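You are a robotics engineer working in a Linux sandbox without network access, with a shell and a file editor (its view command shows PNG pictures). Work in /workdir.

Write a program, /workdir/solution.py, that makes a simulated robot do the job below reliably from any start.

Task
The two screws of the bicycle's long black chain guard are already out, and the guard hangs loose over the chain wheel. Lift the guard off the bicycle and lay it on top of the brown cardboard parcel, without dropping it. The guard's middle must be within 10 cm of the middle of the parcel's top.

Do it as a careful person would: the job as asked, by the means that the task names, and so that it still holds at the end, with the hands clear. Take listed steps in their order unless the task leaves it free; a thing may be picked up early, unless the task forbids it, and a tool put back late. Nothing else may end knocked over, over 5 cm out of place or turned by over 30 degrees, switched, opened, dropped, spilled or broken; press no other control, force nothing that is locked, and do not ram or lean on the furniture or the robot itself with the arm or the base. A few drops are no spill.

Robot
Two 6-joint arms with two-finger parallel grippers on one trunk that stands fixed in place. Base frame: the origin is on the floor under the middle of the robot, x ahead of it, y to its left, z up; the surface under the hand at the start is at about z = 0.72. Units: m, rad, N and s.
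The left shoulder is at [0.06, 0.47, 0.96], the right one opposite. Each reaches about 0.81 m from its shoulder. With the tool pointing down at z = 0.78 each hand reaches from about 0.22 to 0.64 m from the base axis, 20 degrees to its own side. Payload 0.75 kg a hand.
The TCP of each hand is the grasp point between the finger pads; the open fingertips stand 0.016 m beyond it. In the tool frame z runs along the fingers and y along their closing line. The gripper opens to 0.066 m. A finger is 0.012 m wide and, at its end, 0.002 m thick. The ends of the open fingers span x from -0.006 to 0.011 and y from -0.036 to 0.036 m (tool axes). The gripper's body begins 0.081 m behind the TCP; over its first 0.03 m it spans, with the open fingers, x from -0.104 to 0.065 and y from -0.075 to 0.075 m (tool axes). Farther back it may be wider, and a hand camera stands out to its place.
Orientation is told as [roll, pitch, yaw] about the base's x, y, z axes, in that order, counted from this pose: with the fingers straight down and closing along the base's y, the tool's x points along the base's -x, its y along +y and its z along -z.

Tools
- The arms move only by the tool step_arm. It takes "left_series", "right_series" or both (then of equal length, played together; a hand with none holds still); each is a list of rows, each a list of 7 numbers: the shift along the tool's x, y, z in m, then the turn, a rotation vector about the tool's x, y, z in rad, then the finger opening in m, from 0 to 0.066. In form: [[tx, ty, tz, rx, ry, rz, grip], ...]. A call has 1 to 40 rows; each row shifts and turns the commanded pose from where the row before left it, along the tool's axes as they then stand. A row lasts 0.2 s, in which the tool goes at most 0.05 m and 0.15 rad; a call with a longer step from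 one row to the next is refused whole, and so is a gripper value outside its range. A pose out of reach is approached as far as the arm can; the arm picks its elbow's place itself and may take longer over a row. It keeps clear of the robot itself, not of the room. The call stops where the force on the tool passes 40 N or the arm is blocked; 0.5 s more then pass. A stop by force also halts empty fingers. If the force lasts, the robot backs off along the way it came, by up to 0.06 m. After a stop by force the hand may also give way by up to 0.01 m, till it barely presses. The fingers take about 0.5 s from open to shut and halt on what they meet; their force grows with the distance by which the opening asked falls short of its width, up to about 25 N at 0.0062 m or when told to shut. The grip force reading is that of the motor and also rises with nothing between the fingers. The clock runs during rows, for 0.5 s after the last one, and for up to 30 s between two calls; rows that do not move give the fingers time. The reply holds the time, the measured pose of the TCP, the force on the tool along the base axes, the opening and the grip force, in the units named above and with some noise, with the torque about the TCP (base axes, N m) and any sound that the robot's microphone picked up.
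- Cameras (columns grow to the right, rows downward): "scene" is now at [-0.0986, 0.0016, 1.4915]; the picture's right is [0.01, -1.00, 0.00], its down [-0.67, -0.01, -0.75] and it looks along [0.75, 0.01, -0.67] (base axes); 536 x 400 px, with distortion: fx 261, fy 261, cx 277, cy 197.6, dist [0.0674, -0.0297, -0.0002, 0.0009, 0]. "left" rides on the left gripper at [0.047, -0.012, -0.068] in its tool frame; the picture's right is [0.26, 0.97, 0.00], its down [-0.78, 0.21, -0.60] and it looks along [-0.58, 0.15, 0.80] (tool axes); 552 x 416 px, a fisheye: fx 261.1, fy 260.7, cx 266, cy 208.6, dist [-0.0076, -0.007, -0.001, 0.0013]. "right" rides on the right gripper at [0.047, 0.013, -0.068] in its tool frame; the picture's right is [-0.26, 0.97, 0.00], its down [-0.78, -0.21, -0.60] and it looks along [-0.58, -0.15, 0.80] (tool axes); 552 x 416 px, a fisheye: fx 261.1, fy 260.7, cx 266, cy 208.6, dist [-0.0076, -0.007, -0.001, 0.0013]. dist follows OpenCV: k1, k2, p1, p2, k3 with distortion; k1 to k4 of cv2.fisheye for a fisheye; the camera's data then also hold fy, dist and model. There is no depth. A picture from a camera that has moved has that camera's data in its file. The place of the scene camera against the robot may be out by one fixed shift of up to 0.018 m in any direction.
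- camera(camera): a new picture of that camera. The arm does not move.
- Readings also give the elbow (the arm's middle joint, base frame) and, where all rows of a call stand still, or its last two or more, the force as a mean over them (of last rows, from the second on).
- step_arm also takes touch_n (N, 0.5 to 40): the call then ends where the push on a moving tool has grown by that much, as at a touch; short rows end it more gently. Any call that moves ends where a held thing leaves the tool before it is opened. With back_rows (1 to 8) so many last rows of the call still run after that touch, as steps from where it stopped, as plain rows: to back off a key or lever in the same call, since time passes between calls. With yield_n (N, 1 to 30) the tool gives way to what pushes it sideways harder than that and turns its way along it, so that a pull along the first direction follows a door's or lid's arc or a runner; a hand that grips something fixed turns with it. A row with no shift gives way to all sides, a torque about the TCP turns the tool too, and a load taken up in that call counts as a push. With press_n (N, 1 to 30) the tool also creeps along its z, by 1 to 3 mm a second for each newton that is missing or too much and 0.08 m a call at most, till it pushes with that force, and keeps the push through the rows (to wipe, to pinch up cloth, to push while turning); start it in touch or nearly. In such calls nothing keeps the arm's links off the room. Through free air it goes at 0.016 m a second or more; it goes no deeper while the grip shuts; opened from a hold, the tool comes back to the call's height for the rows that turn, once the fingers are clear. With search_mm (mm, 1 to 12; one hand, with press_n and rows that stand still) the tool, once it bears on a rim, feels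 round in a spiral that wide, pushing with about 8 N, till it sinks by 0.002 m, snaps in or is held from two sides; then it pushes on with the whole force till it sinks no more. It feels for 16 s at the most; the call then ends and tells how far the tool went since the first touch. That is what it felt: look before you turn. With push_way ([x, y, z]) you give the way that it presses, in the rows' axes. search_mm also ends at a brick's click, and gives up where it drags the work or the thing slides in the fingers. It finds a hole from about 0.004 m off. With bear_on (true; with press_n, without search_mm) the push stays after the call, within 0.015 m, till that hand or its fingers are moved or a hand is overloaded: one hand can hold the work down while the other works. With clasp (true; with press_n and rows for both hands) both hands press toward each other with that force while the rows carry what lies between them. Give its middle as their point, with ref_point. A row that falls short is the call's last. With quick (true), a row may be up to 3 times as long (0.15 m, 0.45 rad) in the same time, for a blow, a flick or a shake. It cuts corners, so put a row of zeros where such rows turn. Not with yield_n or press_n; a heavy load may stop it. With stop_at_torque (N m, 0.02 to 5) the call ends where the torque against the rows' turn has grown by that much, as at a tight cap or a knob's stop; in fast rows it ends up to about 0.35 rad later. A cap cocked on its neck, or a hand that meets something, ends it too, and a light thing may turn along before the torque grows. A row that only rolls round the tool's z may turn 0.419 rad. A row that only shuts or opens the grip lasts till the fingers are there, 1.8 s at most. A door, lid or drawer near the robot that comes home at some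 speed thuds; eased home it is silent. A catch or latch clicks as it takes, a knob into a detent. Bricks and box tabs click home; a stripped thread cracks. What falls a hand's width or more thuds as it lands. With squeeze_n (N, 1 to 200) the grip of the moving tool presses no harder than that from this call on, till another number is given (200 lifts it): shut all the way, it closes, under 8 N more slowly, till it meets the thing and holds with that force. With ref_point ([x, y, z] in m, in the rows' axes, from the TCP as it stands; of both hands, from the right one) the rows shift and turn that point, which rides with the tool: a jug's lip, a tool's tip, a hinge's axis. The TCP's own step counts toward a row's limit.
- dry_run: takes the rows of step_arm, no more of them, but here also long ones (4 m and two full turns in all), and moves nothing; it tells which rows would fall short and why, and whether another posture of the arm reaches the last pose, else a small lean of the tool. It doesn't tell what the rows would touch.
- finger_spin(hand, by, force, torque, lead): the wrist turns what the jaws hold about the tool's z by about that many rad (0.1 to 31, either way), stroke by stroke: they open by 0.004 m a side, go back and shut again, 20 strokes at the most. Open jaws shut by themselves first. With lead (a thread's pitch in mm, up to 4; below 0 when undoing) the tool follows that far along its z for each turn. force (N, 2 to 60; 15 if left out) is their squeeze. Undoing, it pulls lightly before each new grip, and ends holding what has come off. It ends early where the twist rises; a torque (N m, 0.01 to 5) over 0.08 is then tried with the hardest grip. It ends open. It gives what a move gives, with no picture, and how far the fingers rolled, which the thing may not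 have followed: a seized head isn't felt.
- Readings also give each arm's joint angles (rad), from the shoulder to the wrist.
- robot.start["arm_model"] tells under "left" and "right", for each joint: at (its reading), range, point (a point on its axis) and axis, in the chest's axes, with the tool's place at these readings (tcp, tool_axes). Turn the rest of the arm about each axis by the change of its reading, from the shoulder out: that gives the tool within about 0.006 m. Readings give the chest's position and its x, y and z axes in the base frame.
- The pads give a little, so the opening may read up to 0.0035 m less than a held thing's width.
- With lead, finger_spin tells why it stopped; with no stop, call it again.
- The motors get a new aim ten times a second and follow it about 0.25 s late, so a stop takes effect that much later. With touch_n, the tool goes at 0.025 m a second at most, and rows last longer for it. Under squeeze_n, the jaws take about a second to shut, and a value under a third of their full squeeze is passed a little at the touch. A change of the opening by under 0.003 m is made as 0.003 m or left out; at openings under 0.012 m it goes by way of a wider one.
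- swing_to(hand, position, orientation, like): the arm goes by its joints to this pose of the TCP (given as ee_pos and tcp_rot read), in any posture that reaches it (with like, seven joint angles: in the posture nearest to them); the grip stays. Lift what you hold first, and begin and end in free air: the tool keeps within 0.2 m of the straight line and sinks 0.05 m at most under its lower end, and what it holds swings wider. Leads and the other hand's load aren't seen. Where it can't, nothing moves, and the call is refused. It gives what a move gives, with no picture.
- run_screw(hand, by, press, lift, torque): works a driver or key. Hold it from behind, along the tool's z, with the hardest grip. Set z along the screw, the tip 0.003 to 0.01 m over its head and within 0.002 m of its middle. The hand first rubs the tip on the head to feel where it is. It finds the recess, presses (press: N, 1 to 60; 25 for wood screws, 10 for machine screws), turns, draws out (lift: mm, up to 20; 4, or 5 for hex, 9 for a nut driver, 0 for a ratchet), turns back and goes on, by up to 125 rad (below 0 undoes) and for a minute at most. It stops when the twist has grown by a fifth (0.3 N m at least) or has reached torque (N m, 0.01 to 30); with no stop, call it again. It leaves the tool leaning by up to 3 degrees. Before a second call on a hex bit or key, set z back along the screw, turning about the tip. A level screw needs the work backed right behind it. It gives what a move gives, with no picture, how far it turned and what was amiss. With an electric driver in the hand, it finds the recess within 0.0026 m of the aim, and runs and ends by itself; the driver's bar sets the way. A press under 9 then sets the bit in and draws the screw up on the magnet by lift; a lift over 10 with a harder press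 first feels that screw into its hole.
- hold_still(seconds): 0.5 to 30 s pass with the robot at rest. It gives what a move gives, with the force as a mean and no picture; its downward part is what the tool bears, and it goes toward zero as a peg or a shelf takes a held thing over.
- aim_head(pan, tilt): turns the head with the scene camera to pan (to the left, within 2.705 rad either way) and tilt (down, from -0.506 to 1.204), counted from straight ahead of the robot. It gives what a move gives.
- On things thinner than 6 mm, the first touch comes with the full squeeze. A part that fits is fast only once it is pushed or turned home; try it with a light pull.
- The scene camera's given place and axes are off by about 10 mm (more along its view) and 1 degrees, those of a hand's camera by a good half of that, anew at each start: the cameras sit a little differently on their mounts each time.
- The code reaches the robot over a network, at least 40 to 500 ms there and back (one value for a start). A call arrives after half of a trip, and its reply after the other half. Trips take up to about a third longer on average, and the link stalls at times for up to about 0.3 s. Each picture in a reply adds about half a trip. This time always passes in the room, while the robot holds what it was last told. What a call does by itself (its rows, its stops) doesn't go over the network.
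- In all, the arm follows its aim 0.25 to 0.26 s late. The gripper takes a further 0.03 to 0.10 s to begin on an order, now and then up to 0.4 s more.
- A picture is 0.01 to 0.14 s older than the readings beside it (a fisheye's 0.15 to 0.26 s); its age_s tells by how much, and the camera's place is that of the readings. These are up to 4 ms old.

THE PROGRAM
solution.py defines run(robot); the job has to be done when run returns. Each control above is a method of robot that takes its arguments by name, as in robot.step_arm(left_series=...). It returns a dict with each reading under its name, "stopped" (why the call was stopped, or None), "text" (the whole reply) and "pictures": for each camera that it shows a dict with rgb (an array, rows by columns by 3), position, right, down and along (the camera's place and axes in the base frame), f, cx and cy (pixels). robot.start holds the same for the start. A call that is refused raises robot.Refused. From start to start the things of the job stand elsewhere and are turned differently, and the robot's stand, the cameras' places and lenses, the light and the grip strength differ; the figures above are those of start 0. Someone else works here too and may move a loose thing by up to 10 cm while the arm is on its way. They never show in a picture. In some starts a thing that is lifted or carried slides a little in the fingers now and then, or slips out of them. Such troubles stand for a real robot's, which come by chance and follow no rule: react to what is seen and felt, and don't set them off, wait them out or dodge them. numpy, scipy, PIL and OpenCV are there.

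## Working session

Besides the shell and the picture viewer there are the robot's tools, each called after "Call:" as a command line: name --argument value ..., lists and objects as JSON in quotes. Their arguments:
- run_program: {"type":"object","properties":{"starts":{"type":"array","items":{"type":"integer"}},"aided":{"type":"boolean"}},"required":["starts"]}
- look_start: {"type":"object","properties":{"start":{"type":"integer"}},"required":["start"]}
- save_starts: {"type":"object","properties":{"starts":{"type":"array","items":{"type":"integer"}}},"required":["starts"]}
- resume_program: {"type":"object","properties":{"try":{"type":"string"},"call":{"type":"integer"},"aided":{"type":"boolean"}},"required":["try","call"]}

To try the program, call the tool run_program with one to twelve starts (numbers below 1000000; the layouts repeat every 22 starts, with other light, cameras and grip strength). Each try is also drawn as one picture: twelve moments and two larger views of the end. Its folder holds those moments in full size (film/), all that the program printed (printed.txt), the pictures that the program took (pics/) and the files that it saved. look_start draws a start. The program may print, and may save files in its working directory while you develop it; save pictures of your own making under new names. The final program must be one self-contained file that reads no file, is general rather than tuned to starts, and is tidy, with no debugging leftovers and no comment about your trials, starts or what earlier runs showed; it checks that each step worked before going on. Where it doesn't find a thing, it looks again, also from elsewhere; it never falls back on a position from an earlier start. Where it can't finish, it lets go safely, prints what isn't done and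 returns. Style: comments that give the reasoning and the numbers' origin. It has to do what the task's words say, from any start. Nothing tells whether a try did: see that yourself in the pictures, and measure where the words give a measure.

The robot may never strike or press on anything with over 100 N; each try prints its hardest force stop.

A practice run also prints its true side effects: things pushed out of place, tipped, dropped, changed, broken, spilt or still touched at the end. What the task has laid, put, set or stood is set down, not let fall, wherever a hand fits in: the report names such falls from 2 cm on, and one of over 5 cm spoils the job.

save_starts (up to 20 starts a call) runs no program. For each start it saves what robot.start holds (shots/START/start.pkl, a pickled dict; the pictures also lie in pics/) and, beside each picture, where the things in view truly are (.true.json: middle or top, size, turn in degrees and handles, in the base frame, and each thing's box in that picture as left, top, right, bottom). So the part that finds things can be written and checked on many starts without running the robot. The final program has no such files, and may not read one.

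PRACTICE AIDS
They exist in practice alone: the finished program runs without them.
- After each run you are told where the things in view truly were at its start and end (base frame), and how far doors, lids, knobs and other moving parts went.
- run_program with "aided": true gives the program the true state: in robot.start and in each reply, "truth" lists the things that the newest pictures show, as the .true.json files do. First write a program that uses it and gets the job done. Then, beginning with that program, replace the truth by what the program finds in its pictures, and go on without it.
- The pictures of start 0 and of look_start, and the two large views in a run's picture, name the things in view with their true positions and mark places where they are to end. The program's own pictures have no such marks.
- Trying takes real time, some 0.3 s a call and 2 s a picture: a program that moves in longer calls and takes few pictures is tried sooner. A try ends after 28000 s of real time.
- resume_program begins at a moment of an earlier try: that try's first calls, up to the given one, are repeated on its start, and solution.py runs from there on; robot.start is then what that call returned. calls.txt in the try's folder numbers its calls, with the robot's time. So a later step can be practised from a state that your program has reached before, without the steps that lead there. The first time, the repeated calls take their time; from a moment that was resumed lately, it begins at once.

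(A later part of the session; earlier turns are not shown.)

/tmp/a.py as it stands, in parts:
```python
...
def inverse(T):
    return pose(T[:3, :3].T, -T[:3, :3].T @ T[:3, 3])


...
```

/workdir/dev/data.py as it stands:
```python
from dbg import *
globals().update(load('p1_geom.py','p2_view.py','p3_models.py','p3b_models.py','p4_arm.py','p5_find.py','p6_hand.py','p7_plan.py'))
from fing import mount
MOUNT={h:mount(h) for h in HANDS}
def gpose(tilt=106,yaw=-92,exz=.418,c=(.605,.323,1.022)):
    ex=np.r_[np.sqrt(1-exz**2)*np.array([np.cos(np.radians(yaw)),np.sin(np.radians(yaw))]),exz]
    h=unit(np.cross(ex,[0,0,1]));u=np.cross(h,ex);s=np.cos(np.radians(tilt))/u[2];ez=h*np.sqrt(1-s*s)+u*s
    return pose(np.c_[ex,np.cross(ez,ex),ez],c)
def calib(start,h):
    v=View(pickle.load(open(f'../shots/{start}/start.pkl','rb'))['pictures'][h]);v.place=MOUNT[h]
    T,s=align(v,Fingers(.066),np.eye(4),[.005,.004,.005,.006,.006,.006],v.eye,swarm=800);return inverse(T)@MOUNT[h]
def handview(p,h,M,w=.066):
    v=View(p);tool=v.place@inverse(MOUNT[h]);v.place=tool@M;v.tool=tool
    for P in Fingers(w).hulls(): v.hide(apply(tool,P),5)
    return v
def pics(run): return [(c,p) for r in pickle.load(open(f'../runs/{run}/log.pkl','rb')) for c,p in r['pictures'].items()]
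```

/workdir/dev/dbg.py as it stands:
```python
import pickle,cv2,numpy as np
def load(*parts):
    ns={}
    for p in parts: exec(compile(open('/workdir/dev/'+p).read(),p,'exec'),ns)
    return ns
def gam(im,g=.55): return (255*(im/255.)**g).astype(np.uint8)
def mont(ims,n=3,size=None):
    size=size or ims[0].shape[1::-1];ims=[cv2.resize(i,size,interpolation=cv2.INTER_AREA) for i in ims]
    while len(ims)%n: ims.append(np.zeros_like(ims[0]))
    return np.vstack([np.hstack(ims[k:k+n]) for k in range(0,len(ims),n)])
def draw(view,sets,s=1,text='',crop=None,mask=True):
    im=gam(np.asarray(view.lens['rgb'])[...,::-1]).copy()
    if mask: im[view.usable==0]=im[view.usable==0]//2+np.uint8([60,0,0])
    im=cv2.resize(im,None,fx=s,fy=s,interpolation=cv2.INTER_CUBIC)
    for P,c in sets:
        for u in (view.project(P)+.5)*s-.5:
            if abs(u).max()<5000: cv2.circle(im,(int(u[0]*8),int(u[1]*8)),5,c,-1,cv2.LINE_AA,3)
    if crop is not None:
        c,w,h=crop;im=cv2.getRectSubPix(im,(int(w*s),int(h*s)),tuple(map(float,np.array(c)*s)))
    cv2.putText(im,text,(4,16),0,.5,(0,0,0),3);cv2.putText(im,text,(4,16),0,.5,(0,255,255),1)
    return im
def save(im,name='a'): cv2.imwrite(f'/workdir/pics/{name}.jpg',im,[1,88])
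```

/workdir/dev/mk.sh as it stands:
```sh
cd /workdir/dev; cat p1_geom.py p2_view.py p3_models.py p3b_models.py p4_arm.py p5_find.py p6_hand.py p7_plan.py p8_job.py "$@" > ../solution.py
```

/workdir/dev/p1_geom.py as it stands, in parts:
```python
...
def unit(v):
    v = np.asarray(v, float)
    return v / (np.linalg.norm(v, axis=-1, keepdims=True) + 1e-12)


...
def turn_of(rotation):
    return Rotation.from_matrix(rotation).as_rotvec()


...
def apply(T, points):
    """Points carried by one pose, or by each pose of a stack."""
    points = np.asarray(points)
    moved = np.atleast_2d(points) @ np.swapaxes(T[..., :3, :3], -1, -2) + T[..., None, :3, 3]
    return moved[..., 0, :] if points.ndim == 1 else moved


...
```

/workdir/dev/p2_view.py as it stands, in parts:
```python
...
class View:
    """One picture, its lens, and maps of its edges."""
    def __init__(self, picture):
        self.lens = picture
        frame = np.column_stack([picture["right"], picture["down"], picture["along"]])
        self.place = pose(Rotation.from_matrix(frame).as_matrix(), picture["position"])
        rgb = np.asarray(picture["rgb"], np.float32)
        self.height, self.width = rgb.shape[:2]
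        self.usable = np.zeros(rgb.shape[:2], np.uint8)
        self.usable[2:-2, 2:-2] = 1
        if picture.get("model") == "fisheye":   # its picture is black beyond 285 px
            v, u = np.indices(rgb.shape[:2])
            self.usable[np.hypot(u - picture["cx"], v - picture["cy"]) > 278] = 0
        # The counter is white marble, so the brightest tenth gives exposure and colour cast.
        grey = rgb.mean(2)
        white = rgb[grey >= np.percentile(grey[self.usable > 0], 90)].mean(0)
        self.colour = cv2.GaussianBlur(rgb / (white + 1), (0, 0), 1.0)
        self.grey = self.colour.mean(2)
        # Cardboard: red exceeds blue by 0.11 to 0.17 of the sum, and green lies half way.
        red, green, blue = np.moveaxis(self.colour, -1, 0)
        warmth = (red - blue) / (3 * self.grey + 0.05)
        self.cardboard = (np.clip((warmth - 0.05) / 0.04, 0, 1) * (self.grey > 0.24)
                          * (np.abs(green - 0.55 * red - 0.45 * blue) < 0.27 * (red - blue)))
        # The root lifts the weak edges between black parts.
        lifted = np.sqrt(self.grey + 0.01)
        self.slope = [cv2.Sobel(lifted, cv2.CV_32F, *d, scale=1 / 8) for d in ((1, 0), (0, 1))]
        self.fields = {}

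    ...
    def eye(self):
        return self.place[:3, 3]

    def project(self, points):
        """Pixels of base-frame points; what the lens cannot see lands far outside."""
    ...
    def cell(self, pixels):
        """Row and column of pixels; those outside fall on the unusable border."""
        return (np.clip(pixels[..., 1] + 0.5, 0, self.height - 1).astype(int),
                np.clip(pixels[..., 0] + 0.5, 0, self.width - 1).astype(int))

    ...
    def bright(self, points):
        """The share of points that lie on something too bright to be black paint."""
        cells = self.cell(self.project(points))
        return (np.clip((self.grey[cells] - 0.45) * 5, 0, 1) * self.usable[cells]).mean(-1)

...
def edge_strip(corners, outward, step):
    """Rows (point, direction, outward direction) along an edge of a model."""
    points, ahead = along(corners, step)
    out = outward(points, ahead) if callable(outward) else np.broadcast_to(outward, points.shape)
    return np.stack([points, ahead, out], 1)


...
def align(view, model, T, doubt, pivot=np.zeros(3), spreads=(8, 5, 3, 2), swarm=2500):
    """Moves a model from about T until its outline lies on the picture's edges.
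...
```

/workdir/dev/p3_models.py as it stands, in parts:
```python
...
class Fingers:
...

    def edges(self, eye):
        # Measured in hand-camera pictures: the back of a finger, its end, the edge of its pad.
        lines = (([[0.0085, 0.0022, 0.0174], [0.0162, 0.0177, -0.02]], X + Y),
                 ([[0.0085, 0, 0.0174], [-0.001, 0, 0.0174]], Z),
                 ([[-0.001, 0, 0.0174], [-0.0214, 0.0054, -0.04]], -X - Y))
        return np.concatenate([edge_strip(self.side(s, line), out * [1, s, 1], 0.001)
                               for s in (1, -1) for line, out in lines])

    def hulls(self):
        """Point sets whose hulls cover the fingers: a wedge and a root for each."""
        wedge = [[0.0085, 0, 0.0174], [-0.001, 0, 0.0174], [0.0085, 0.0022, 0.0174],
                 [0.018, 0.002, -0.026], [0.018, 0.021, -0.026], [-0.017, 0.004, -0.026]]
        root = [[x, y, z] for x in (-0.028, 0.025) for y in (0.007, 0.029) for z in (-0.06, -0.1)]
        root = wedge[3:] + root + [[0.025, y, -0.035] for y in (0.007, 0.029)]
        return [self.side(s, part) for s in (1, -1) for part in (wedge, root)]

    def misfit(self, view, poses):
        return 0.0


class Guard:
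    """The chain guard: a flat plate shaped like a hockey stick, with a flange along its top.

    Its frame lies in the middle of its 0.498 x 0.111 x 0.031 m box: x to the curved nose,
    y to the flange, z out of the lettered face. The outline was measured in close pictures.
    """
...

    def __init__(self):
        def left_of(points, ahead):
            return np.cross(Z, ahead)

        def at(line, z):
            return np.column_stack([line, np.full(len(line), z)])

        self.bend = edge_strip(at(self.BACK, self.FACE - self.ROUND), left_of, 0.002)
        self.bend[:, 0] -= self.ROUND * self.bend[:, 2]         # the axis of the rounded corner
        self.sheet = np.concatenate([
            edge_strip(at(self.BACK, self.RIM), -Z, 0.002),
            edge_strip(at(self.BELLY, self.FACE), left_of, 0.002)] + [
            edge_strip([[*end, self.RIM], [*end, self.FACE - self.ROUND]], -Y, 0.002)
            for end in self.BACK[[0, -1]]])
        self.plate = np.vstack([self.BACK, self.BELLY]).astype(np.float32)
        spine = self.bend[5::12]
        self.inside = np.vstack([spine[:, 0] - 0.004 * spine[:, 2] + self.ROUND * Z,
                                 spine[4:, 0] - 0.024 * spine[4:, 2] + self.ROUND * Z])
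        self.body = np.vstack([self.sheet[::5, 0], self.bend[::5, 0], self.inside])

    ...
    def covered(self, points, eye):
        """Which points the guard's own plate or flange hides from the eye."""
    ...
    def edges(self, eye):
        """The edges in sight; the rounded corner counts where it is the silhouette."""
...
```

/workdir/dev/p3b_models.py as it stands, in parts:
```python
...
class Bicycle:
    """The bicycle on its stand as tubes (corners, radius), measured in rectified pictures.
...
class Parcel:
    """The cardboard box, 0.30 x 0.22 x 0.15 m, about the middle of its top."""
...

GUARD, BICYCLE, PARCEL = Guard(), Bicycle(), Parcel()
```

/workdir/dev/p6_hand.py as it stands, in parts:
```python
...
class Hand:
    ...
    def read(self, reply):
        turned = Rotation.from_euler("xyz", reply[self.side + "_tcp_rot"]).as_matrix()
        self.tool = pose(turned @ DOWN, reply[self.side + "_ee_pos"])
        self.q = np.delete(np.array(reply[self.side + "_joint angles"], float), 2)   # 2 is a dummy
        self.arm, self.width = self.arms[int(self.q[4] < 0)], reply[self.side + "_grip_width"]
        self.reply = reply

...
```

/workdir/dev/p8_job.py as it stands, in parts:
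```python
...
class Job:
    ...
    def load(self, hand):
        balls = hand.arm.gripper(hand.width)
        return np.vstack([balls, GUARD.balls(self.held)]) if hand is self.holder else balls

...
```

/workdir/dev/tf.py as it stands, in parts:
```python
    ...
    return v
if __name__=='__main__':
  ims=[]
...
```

View /workdir/pics/a.jpg

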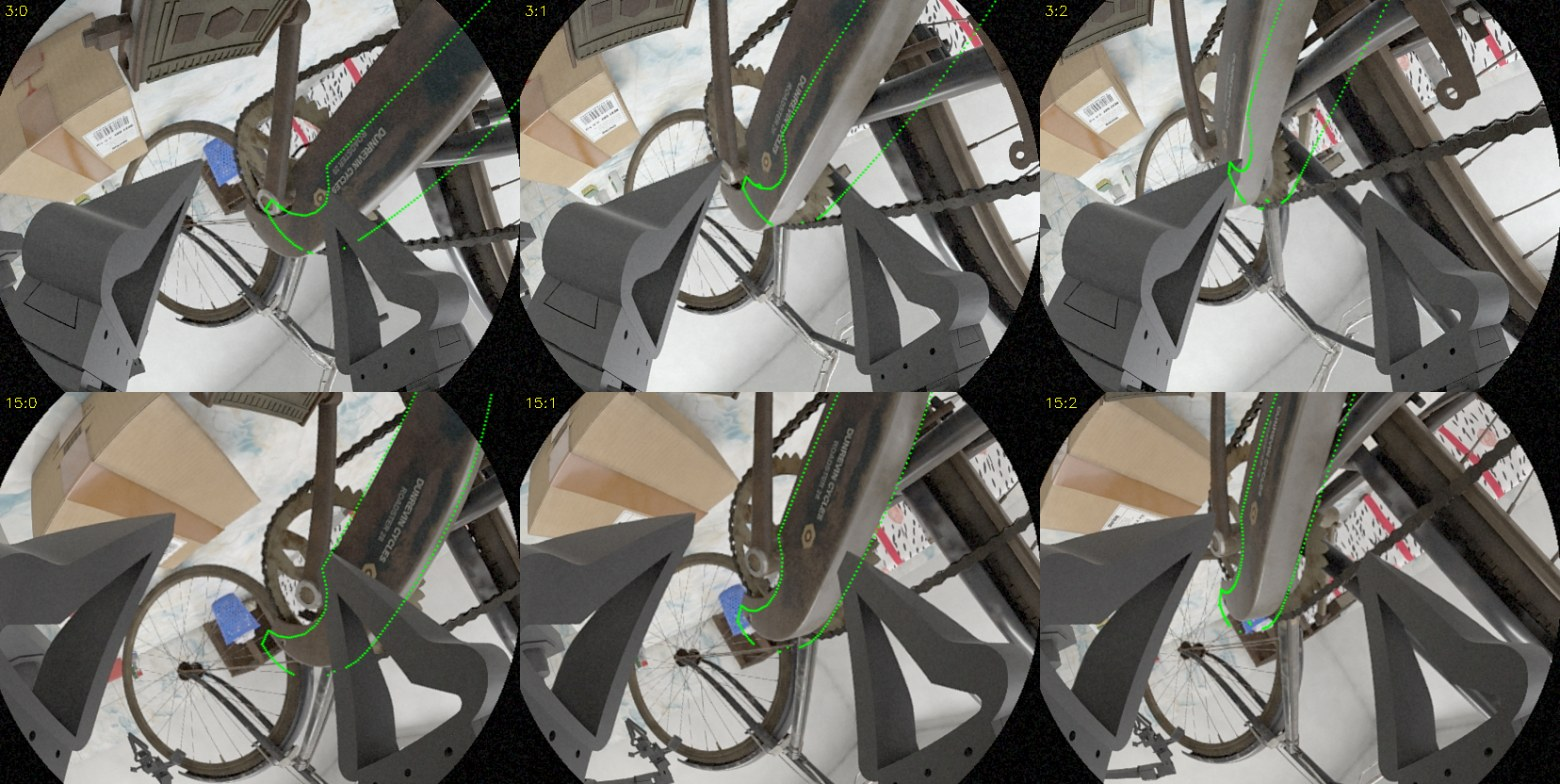

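```bash
cd /workdir/dev; cat > mv.py <<'EOF'
from data import *
import time,sys
np.set_printoptions(linewidth=200,suppress=True,precision=1)
def dataset(run=20,starts=(22,50,66,3,1,15)):
    for s in starts:
        L=pickle.load(open(f'../runs/{run:03d}_start{s}/log.pkl','rb'));V=[]
        for tool,lens,place,us,G,_,B,A in L:
            v=View(lens);v.place=place;v.usable=us;v.tool=tool;V.append(v)
        yield s,V,G,B,A
def diff(a,b,p):
    d=inverse(a)@b;return np.r_[1000*(apply(d,p)-p),np.degrees(turn_of(d[:3,:3]))]
if __name__=='__main__':
  ims=[]
  for s,V,G,B,A in dataset():
    p=A[:3,3];o=[]
    for i,v in enumerate(V[:3]):
        t=time.time();N,sup=align(v,GUARD,G,[.018]*3+[.06]*3,p)
        print(s,i,f'{sup:.2f}',diff(G,N,p),f'{time.time()-t:.1f}s')
        ims.append(draw(v,[(apply(N,GUARD.edges(apply(inverse(N),v.eye))[::2,0]),(0,255,0))],mask=False,text=f'{s}:{i} {sup:.2f}'))
  save(mont(ims[:9],3,(520,392)));save(mont(ims[9:],3,(520,392)),'b')
EOF
python3 mv.py
```

```text
22 0 0.71 [ 35.8 -32.7  13.9   1.1  -0.8  -0.7] 1.1s
22 1 0.72 [ 12.1 -71.3  15.4   8.1  -2.1  -0.3] 1.0s
22 2 0.80 [  9.5 -21.5  31.6   4.2  -0.2  -0.4] 1.0s
50 0 0.76 [ 31.  -39.6  -1.4   2.6   1.3   0.8] 0.8s
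50 1 0.70 [ 35.9 -56.4  10.9  11.9  -0.4   2.2] 0.8s
50 2 0.59 [ 10.8 -21.1   9.6   1.7  -1.9   0.5] 1.0s
66 0 0.64 [ 18.2 -11.2  21.7  -0.4  -0.4  -2. ] 0.9s
66 1 0.75 [ 31.1 -45.2  23.1   6.4  -0.9  -2.7] 0.9s
66 2 0.77 [ -0.3 -25.5  25.4   1.5  -1.4   0.6] 0.9s
3 0 0.82 [ 25.2 -21.2  21.6  -0.4   0.    1.6] 0.9s
3 1 0.72 [ 39.6 -52.   15.9   5.7  -3.5   4.5] 0.7s
3 2 0.72 [ 16.7 -35.   17.7   6.4   0.5   1.4] 0.9s
1 0 0.73 [ 18.1 -30.3  -5.7   1.8   3.6   0.8] 0.8s
1 1 0.72 [ 33.1 -63.4  -4.4  10.    0.4   5.2] 0.8s
1 2 0.57 [  9.2 -20.3   3.9   2.   -0.1   1.4] 0.9s
15 0 0.85 [  5.  -13.2 -17.6   2.2   2.1  -1.8] 0.8s
15 1 0.79 [ 24.3 -39.  -12.7   6.9   0.8  -1.4] 0.7s
15 2 0.46 [ -4.1 -12.6  -9.6   0.8  -1.8  -0.5] 0.8s
```

View /workdir/pics/a.jpg

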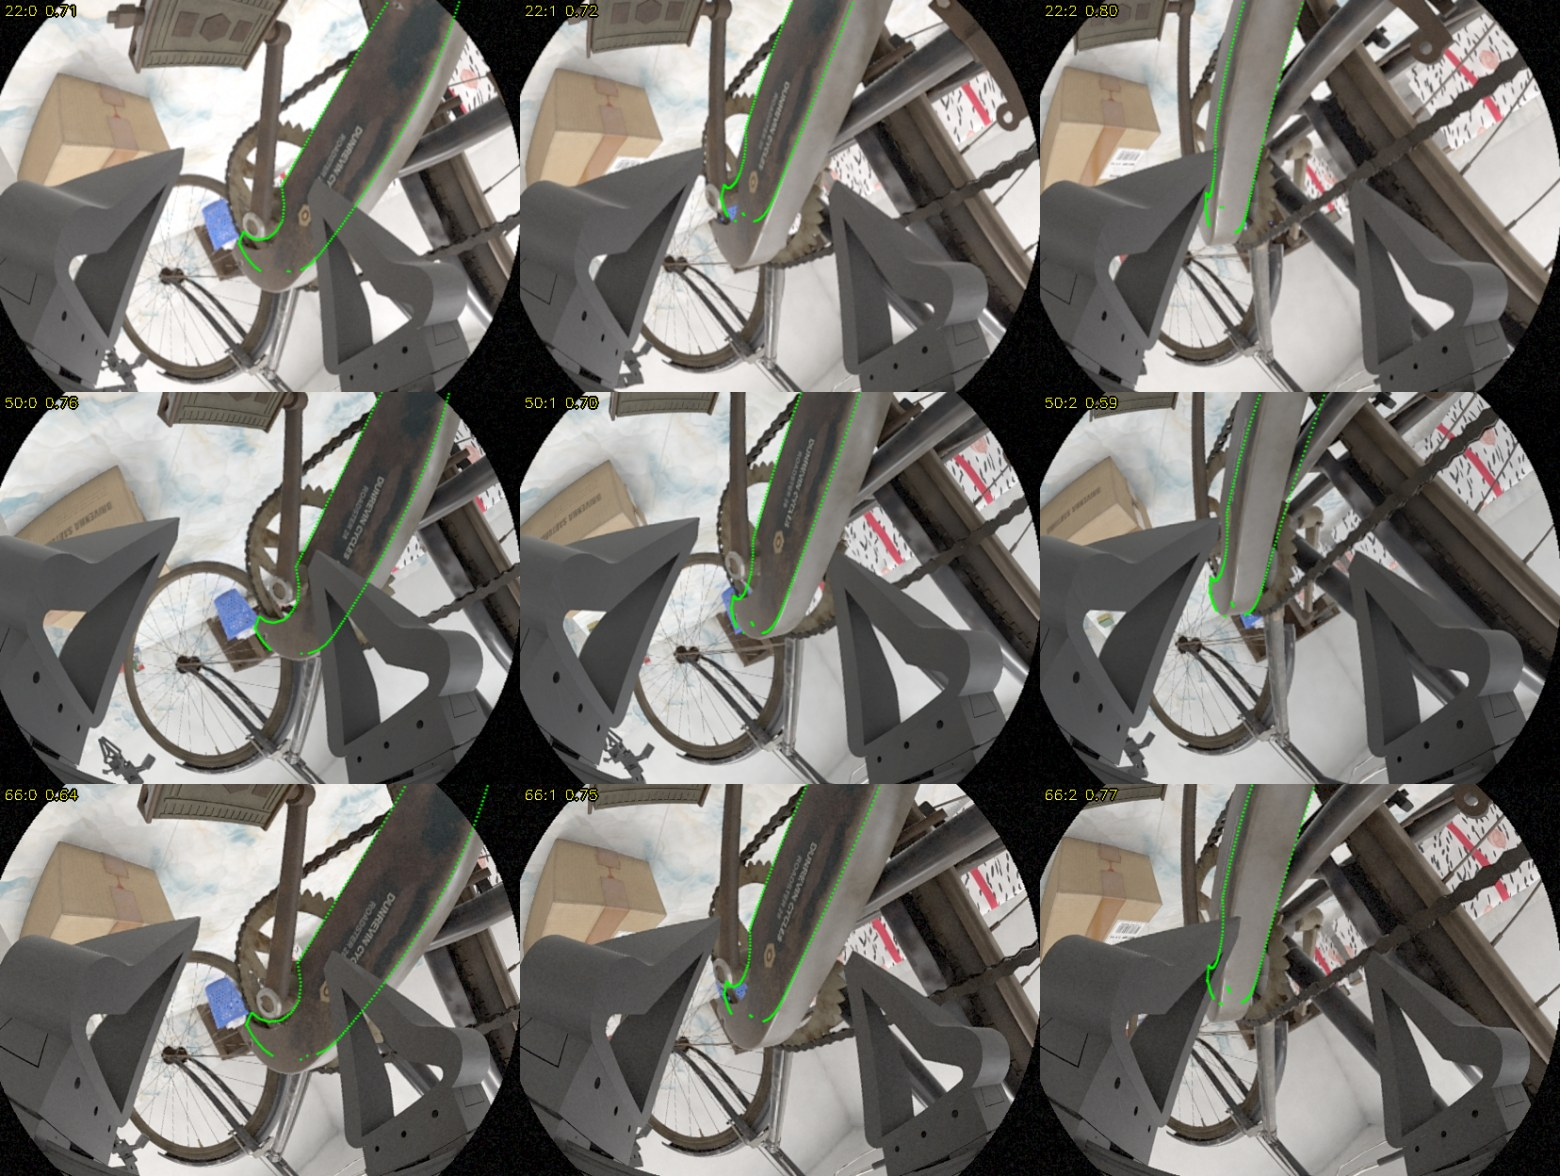

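```bash
cd /workdir/dev; cat g2.py | head -60; python3 - <<'EOF'
import pickle
d=pickle.load(open('gfit.pkl','rb')) if False else None
EOF
cat > mv2.py <<'EOF'
from mv import *
ims=[]
for s,V,G,B,A in dataset(starts=(3,15)):
    p=A[:3,3];v=V[0];N,sup=align(v,GUARD,G,[.018]*3+[.04]*3,p)
    ims.append(draw(v,[(apply(N,GUARD.edges(apply(inverse(N),v.eye))[::2,0]),(0,255,0))],s=1.5,mask=False,text=f'{s} {sup:.2f}'))
    xs,ys=np.meshgrid(np.arange(-.02,.256,1/3000),np.arange(.07,-.07,-1/3000))
    uv=v.project(apply(N,np.c_[xs.ravel(),ys.ravel(),np.full(xs.size,GUARD.FACE)])).reshape(*xs.shape,2).astype(np.float32)
    im=cv2.remap(gam(np.asarray(v.lens['rgb'])[...,::-1]),uv[...,0],uv[...,1],cv2.INTER_CUBIC)
    for x in np.arange(0,.26,.02): cv2.line(im,(int((x+.02)*3000),0),(int((x+.02)*3000),12),(0,255,255));cv2.putText(im,f'{x*1000:.0f}',(int((x+.02)*3000),24),0,.4,(0,255,255))
    for y in np.arange(-.06,.07,.02): cv2.line(im,(0,int((.07-y)*3000)),(12,int((.07-y)*3000)),(0,255,255));cv2.putText(im,f'{y*1000:.0f}',(14,int((.07-y)*3000)),0,.4,(0,255,255))
    ims.append(cv2.copyMakeBorder(im,0,624-im.shape[0],0,828-im.shape[1],0))
save(mont(ims,2))
EOF
python3 mv2.py
```

```text
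from data import *
import sys
def mk(p):
    class G(Guard):
        RIM=p[0];ROUND=p[1]
        a=np.radians(np.arange(10,91,10))
        BACK=np.array([[-.249,p[2]],[-.248,p[3]],[p[4],.0555],[.249-p[5],.0555]]+[[.249-p[5]+p[5]*np.sin(a),p[6]+(.0555-p[6])*np.cos(a)] for a in np.radians(np.arange(10,91,10))])
        BELLY=np.array([[.249,p[6]],[p[7],p[8]],[p[9],-.035],[p[10],-.018],[.166,p[11]],[.145,p[12]],[.124,p[13]],[p[14],p[15]],[0,p[16]],[-.1,p[17]],[-.18,p[18]],[-.243,p[19]],[-.249,p[2]]])
    return G()
par=np.array([-.0155,.005,.042,.05,-.242,.111,-.0555,.212,-.0555,.202,.186,-.007,-.002,-.006,.103,-.024,-.013,.003,.0215,.036])
D=[]
def add(run,st,G,sel,doubt,w=.066):
    P=pics(run);h=P[sel[0]][0];M=calib(st,h)
    for i in sel: D.append([handview(P[i][1],h,M,w),G,np.array(doubt)])
add('005_start0',0,gpose(),range(1,7),[.008,.008,.008,.03,.03,.03])
add('008_start5',5,gpose(yaw=-137,c=(.657,-.129,1.022)),range(6),[.008,.008,.008,.03,.03,.03])
ex=np.array([np.cos(np.radians(-146)),np.sin(np.radians(-146)),.07]);R=axes((0,0,-1),np.cross(-Z,ex));R=R@turn([0,.07,0]);print(R)
add('010_start8',8,pose(R,(.452,-.411,.905)),[0,1,2,3,5],[.012,.012,.012,.06,.05,.05])
for it in range(2):
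    g=mk(par);Ts=[];S=[];PV=[]
    for v,G,db in D:
        pv=apply(inverse(G),v.tool[:3,3]);T,s=align(v,g,G,db,pv);Ts.append(T);S.append(s);v.fields={};PV.append(pv)
    print(np.round(S,2));m=len(par)
    for reach in (6,6,5,4,4,3,3,2,2,2):
        n=len(D);H=np.zeros((6*n+m,)*2);gr=np.zeros(6*n+m);R=[];g=mk(par);gs=[mk(par+1e-4*e) for e in np.eye(m)]
        from scipy.spatial import cKDTree
        for k,(v,G,db) in enumerate(D):
            T=Ts[k];eye=apply(inverse(T),v.eye);E=g.edges(eye);at,nr,J=leverage(v,E,T,PV[k]);off,w=nearest_edges(v,at,nr,reach)
            Jp=[]
            for g2 in gs:
                E2=g2.edges(eye);d,ix=cKDTree(E2[:,0]).query(E[:,0]);dd=E2[ix,0]-E[:,0];dd-=E2[ix,1]*(dd*E2[ix,1]).sum(1,keepdims=True);dd[np.linalg.norm(dd,axis=1)>1.6e-4]=0
                Jp.append(((v.project(apply(T,E[:,0]+dd))-at)*nr).sum(1)/1e-4)
            w=w/(1+(2*off/reach)**2)/4*np.minimum(outline(v,E,T)[2]*.002,2);J=np.c_[J,np.array(Jp).T];ix=np.r_[6*k:6*k+6,6*n:6*n+m];H[np.ix_(ix,ix)]+=J.T*w@J;gr[ix]+=J.T*w@off;R.append(off[w>.05])
            d=inverse(G)@T;x=np.r_[apply(d,PV[k])-PV[k],turn_of(d[:3,:3])]
            H[6*k:6*k+6,6*k:6*k+6]+=np.diag(db**-2);gr[6*k:6*k+6]-=x/db**2
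        H[6*n:,6*n:]+=np.eye(m)*3e5
        d=np.linalg.solve(H,gr);Ts=[nudged(T,d[6*k:6*k+6],PV[k]) for k,T in enumerate(Ts)];par=par+d[6*n:]
    print(np.round(par*1000,1).tolist(),np.concatenate(R).std())
g=mk(par)
for (v,G,db),T,pv in zip(D,Ts,PV): print(np.round(1000*(apply(T,pv)-apply(G,pv))),np.round(np.degrees(turn_of(T[:3,:3]@G[:3,:3].T)),1))
save(mont([draw(D[k][0],[(apply(Ts[k],g.edges(apply(inverse(Ts[k]),D[k][0].eye))[::2,0]),(0,255,0))],2,f'{k}',((270,150),300,300),False) for k in (0,5,6,13,14,16)],3))Traceback (most recent call last):
  File "/workdir/dev/mv2.py", line 11, in <module>
    ims.append(cv2.copyMakeBorder(im,0,624-im.shape[0],0,828-im.shape[1],0))
               ~~~~~~~~~~~~~~~~~~^^^^^^^^^^^^^^^^^^^^^^^^^^^^^^^^^^^^^^^^^^
cv2.error: OpenCV(4.12.0) /io/opencv/modules/core/src/copy.cpp:1160: error: (-215:Assertion failed) top >= 0 && bottom >= 0 && left >= 0 && right >= 0 && _src.dims() <= 2 in function 'copyMakeBorder'
```

View /workdir/pics/a.jpg

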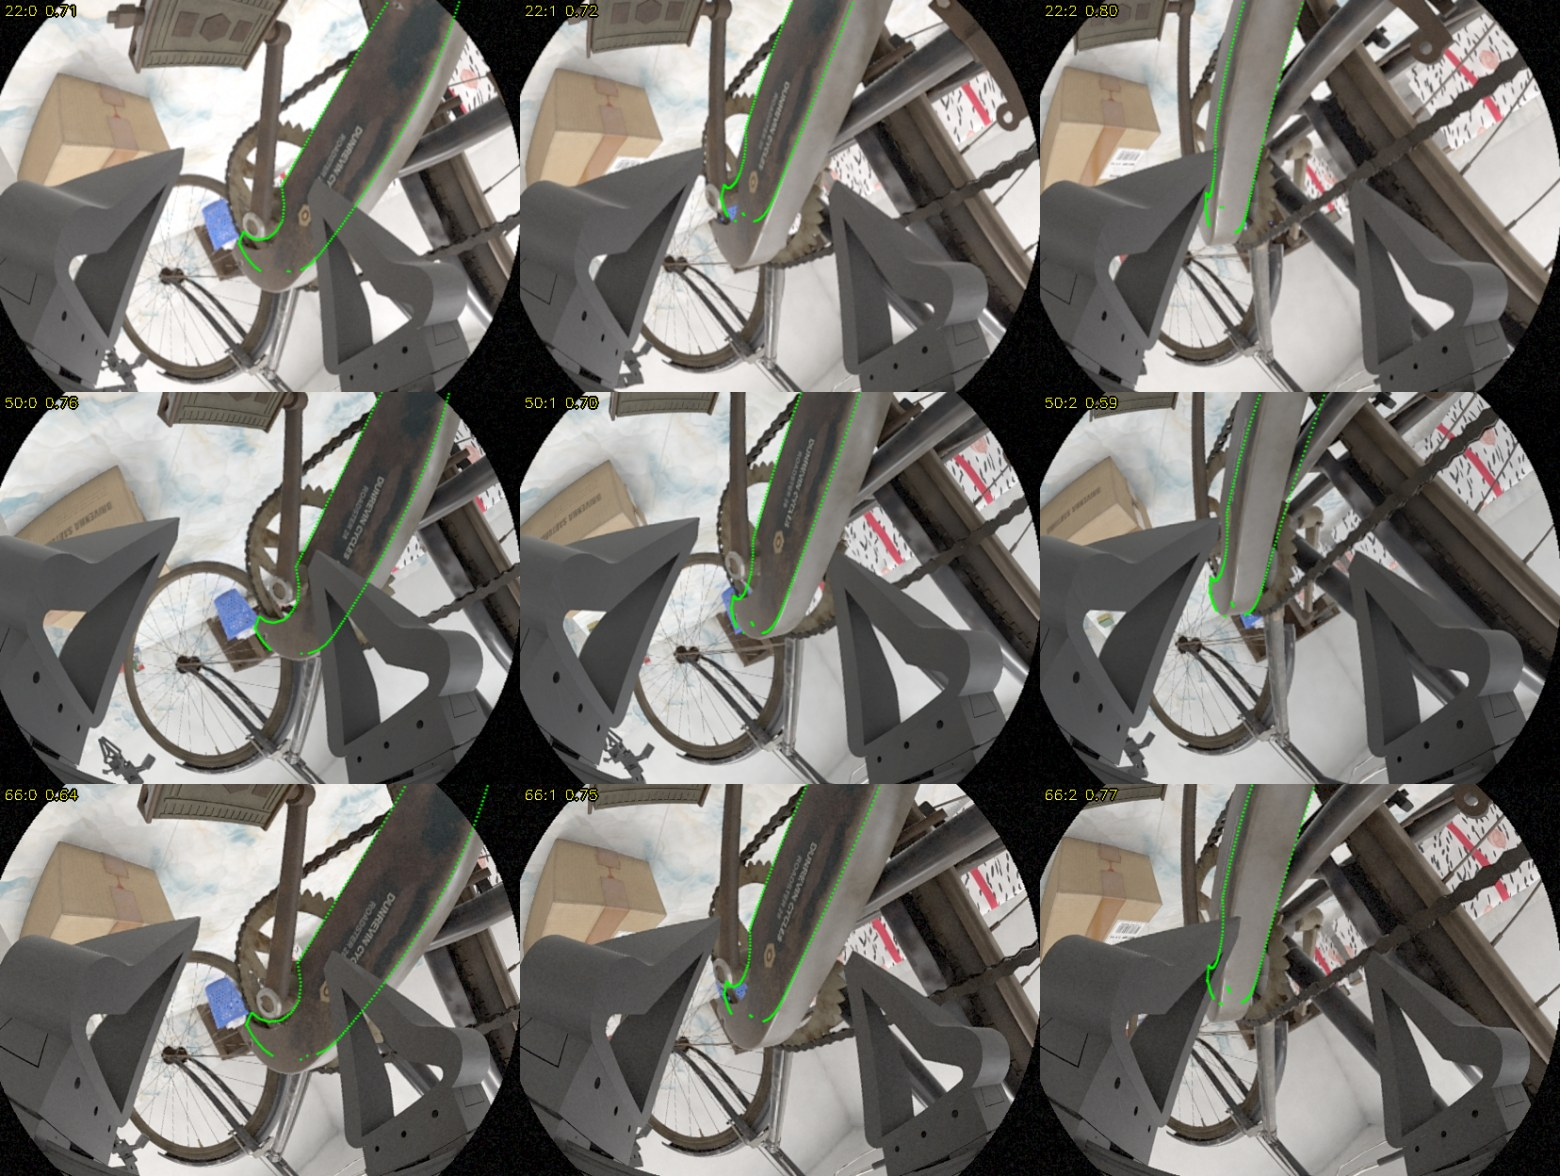

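```bash
cd /workdir/dev; cat > mv2.py <<'EOF'
from mv import *
ims=[];S=2500
def rect(v,N):
    xs,ys=np.meshgrid(-.04+np.arange(750)/S,.07-np.arange(340)/S)
    uv=v.project(apply(N,np.c_[xs.ravel(),ys.ravel(),np.full(xs.size,GUARD.FACE)])).reshape(*xs.shape,2).astype(np.float32)
    im=cv2.remap(gam(np.asarray(v.lens['rgb'])[...,::-1]),uv[...,0],uv[...,1],cv2.INTER_CUBIC)
    for x in np.arange(0,.26,.02): cv2.line(im,(int((x+.04)*S),0),(int((x+.04)*S),12),(0,255,255));cv2.putText(im,f'{x*1000:.0f}',(int((x+.04)*S),24),0,.4,(0,255,255))
    for y in np.arange(-.06,.07,.02): cv2.line(im,(0,int((.07-y)*S)),(12,int((.07-y)*S)),(0,255,255));cv2.putText(im,f'{y*1000:.0f}',(14,int((.07-y)*S)),0,.4,(0,255,255))
    return im
if __name__=='__main__':
  for run,st,G,sel in (('005_start0',0,gpose(),range(1,7)),('008_start5',5,gpose(yaw=-137,c=(.657,-.129,1.022)),range(6))):
    P=pics(run);h=P[sel[0]][0];M=calib(st,h)
    for i in sel:
        v=handview(P[i][1],h,M);N,s=align(v,GUARD,G,[.008]*3+[.03]*3,apply(inverse(G),v.tool[:3,3]));e=apply(inverse(N),v.eye)
        print(st,i,round(s,2),1000*e)
        if e[2]>.07: ims.append(rect(v,N))
  save(mont(ims[:6],2))
EOF
rm ../pics/a.jpg; python3 mv2.py
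```

```text
0 1 0.87 [-50.8 348.1 158.5]
0 2 0.88 [-53.7 312.   41.8]
0 3 0.5 [ 65.3 264.9  76.4]
0 4 0.82 [ 55.3 224.6 168.8]
0 5 0.8 [-104.6  207.4  179. ]
0 6 0.85 [-207.1  123.2  209. ]
5 0 0.67 [305.7 -60.4 211.1]
5 1 0.65 [401.4 -11.5 101.8]
5 2 0.76 [409.9  39.4   8.6]
5 3 0.69 [346.6 145.6  -1.2]
5 4 0.61 [266.1 198.3  45.1]
5 5 0.78 [219.6 201.9 122.4]
```

View /workdir/pics/a.jpg

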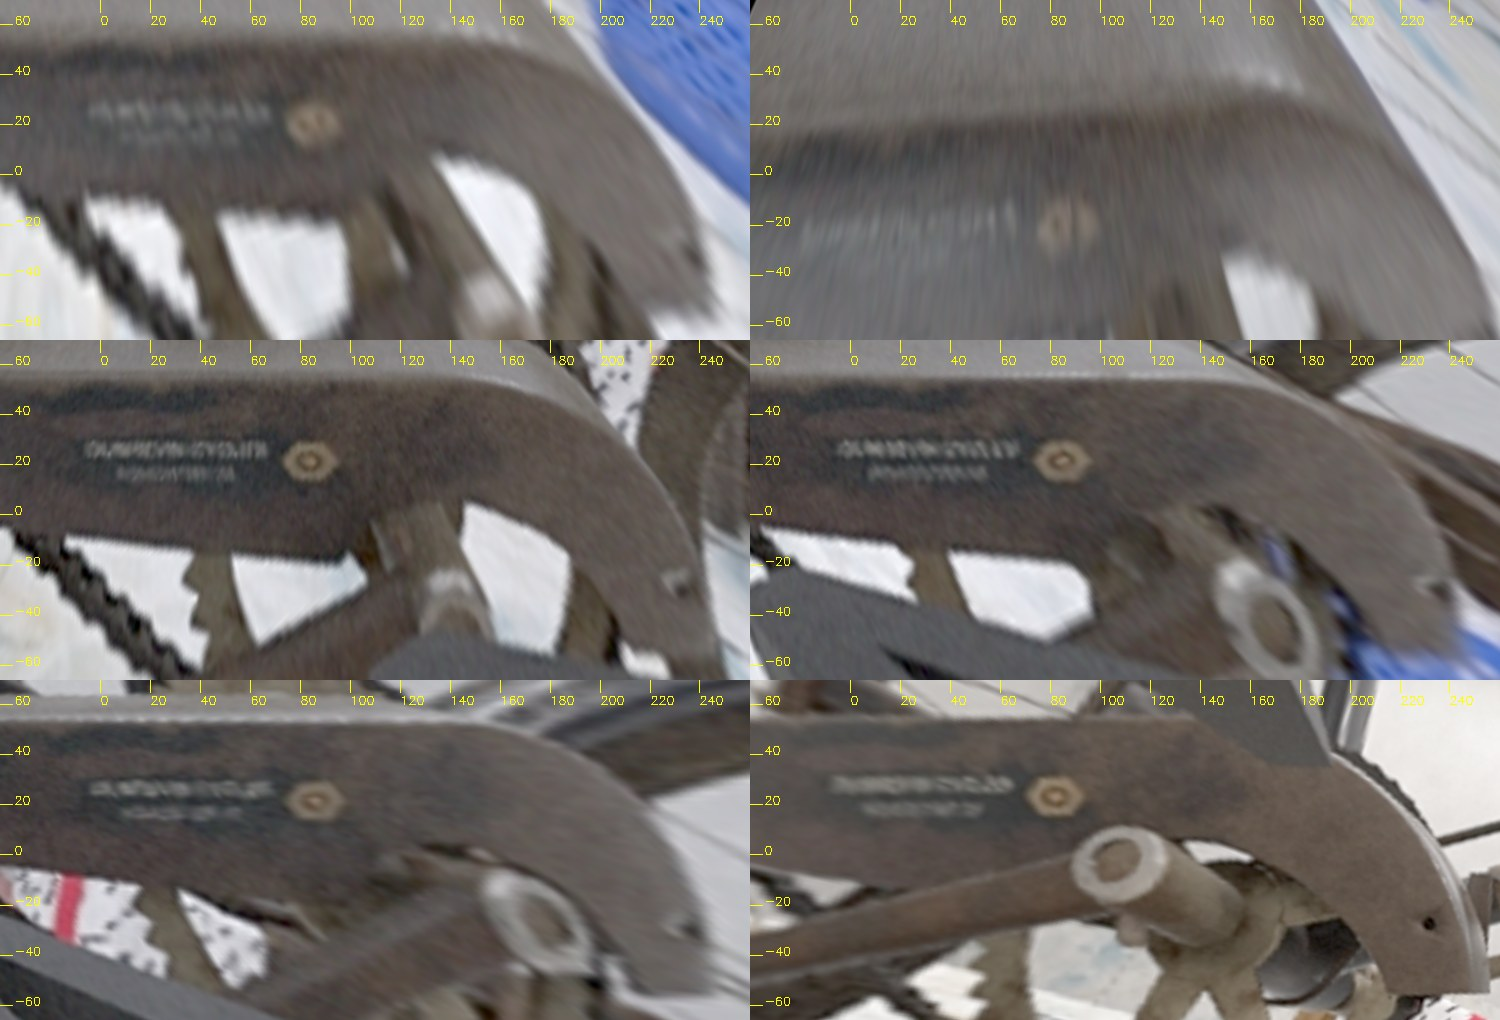

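```bash
cd /workdir/dev; python3 - <<'EOF'
s=open('p3_models.py').read()
s=s.replace('''    def __init__(self):
        def left_of(points, ahead):''','''    LOGO = np.array([0.084, 0.0215, FACE])      # a gold hexagon, 22 x 16 mm, beside the lettering

    def __init__(self, lit=False):
        """`lit`: it hangs upright, so the glossy flange is much brighter than the face."""
        self.lit = lit

        def left_of(points, ahead):''')
s=s.replace('''        self.plate = np.vstack(''','''        sixths = np.radians(np.arange(0, 361, 60))
        hexagon = self.LOGO[:2] + np.column_stack([0.011 * np.cos(sixths), 0.009 * np.sin(sixths)])
        self.print = np.concatenate([edge_strip(at(line, self.FACE), left_of, 0.001) for line in (
            hexagon, [[0.066, 0.029], [-0.006, 0.029]], [[0.007, 0.0135], [0.054, 0.0135]])])
        self.plate = np.vstack(''')
old=s[s.index('    def edges(self, eye):\n        """The edges in sight'):]
new='''    def edges(self, eye):
        """The edges in sight; the rounded corner counts where it is the silhouette, or lit."""
        centre, ahead, out = np.moveaxis(self.bend, 1, 0)
        sight = eye - centre
        graze = unit(np.cross(ahead, sight))
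        graze *= np.sign((graze * (out + Z)).sum(1, keepdims=True))
        flange, face = (sight * out).sum(1) > self.ROUND, eye[2] > self.FACE
        edges = [self.sheet, np.stack([centre + self.ROUND * graze, ahead, graze], 1)[flange != face]]
        for i in np.flatnonzero(np.diff(flange[10:])) + 10:     # where the flange curves out of sight
            top = centre[i] + self.ROUND * out[i]
            edges.append(edge_strip([top, [*top[:2], self.RIM]], out[i], 0.002))
        if self.lit and face:
            edges.append(np.stack([centre + self.ROUND * unit(out + Z), ahead, out - Z], 1)[flange])
        if self.lit and unit(eye - self.LOGO)[2] > 0.2:
            edges.append(self.print)
        edges = np.concatenate(edges)
        return edges[~self.covered(edges[:, 0], eye)]

    def misfit(self, view, poses):
        cost = view.bright(apply(poses, self.inside))
        if self.lit and unit(apply(inverse(poses[0]), view.eye) - self.LOGO)[2] > 0.2:
            cost -= 0.2 * view.gold[view.cell(view.project(apply(poses, self.LOGO)))]
        return cost

'''
s=s.replace(old,new)
open('p3_models.py','w').write(s)
s=open('p2_view.py').read()
s=s.replace('''        # The root lifts''','''        # Gold on black: a spot, under 30 px wide, that is warmer than all around it.
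        spots = cv2.morphologyEx(cv2.GaussianBlur(red - blue, (0, 0), 2), cv2.MORPH_TOPHAT, np.ones((31, 31)))
        self.gold = cv2.GaussianBlur(np.clip(spots / 0.06, 0, 1), (0, 0), 3)
        # The root lifts''')
open('p2_view.py','w').write(s)
s=open('p3b_models.py').read()
s=s.replace("GUARD, BICYCLE, PARCEL = Guard(), Bicycle(), Parcel()","GUARD, LIT_GUARD, BICYCLE, PARCEL = Guard(), Guard(lit=True), Bicycle(), Parcel()")
open('p3b_models.py','w').write(s)
EOF
sed -i 's/GUARD/LIT_GUARD/g' mv.py; cat > mv3.py <<'EOF'
from mv import *
ims=[]
for s,V,G,B,A in dataset():
    for v in V[1:2]: ims.append(np.uint8(np.dstack([v.gold*255,v.grey.clip(0,1)*200,v.gold*255])))
save(mont(ims,3,(520,392)),'c')
EOF
python3 mv.py; python3 mv3.py
```

```text
22 0 0.82 [20.2 -5.4 37.3 -1.7  0.6 -1.6] 1.1s
22 1 0.85 [16.1 -3.4 40.6  0.3 -0.3 -1. ] 1.0s
22 2 0.86 [ 9.2 -3.6 39.7  8.1 -0.  -0.8] 1.1s
50 0 0.56 [-24.1 -46.7 -50.4   8.8   1.2   0.7] 0.9s
50 1 0.83 [ -3.4 -12.1  20.3   0.    2.    0.2] 1.1s
50 2 0.86 [ -1.5 -14.4  19.5   9.7   2.3  -0.7] 1.1s
66 0 0.80 [ 4.   9.  41.7 -1.4 -0.1 -2.4] 1.0s
66 1 0.77 [ 2.2  9.3 43.2 -0.6 -1.1 -1.8] 1.0s
66 2 0.89 [ 0.3  9.  43.2  8.9  0.1 -2.5] 1.2s
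3 0 0.86 [  8.2 -13.3  29.8  -2.1   0.9   1.4] 1.0s
3 1 0.89 [  8.7 -14.5  31.4  -0.7   0.4   1.1] 1.0s
3 2 0.82 [  8.1 -12.3  32.9  -0.9   1.2  -0. ] 1.1s
1 0 0.88 [-13.9  -8.5  15.   -0.9   3.1   1.1] 0.9s
1 1 0.75 [-10.3  -8.1  17.9   0.4   2.8   1.3] 0.9s
1 2 0.79 [-8.3 -5.6 19.1  0.6  3.5  0.9] 1.1s
15 0 0.92 [-14.4   3.4  -3.2  -2.5   3.4  -2.2] 1.0s
15 1 0.88 [-12.    0.3   1.4  -2.3   2.4  -2.2] 1.0s
15 2 0.84 [-12.1   2.8   5.8  -1.3   2.6  -1.5] 1.1s
```

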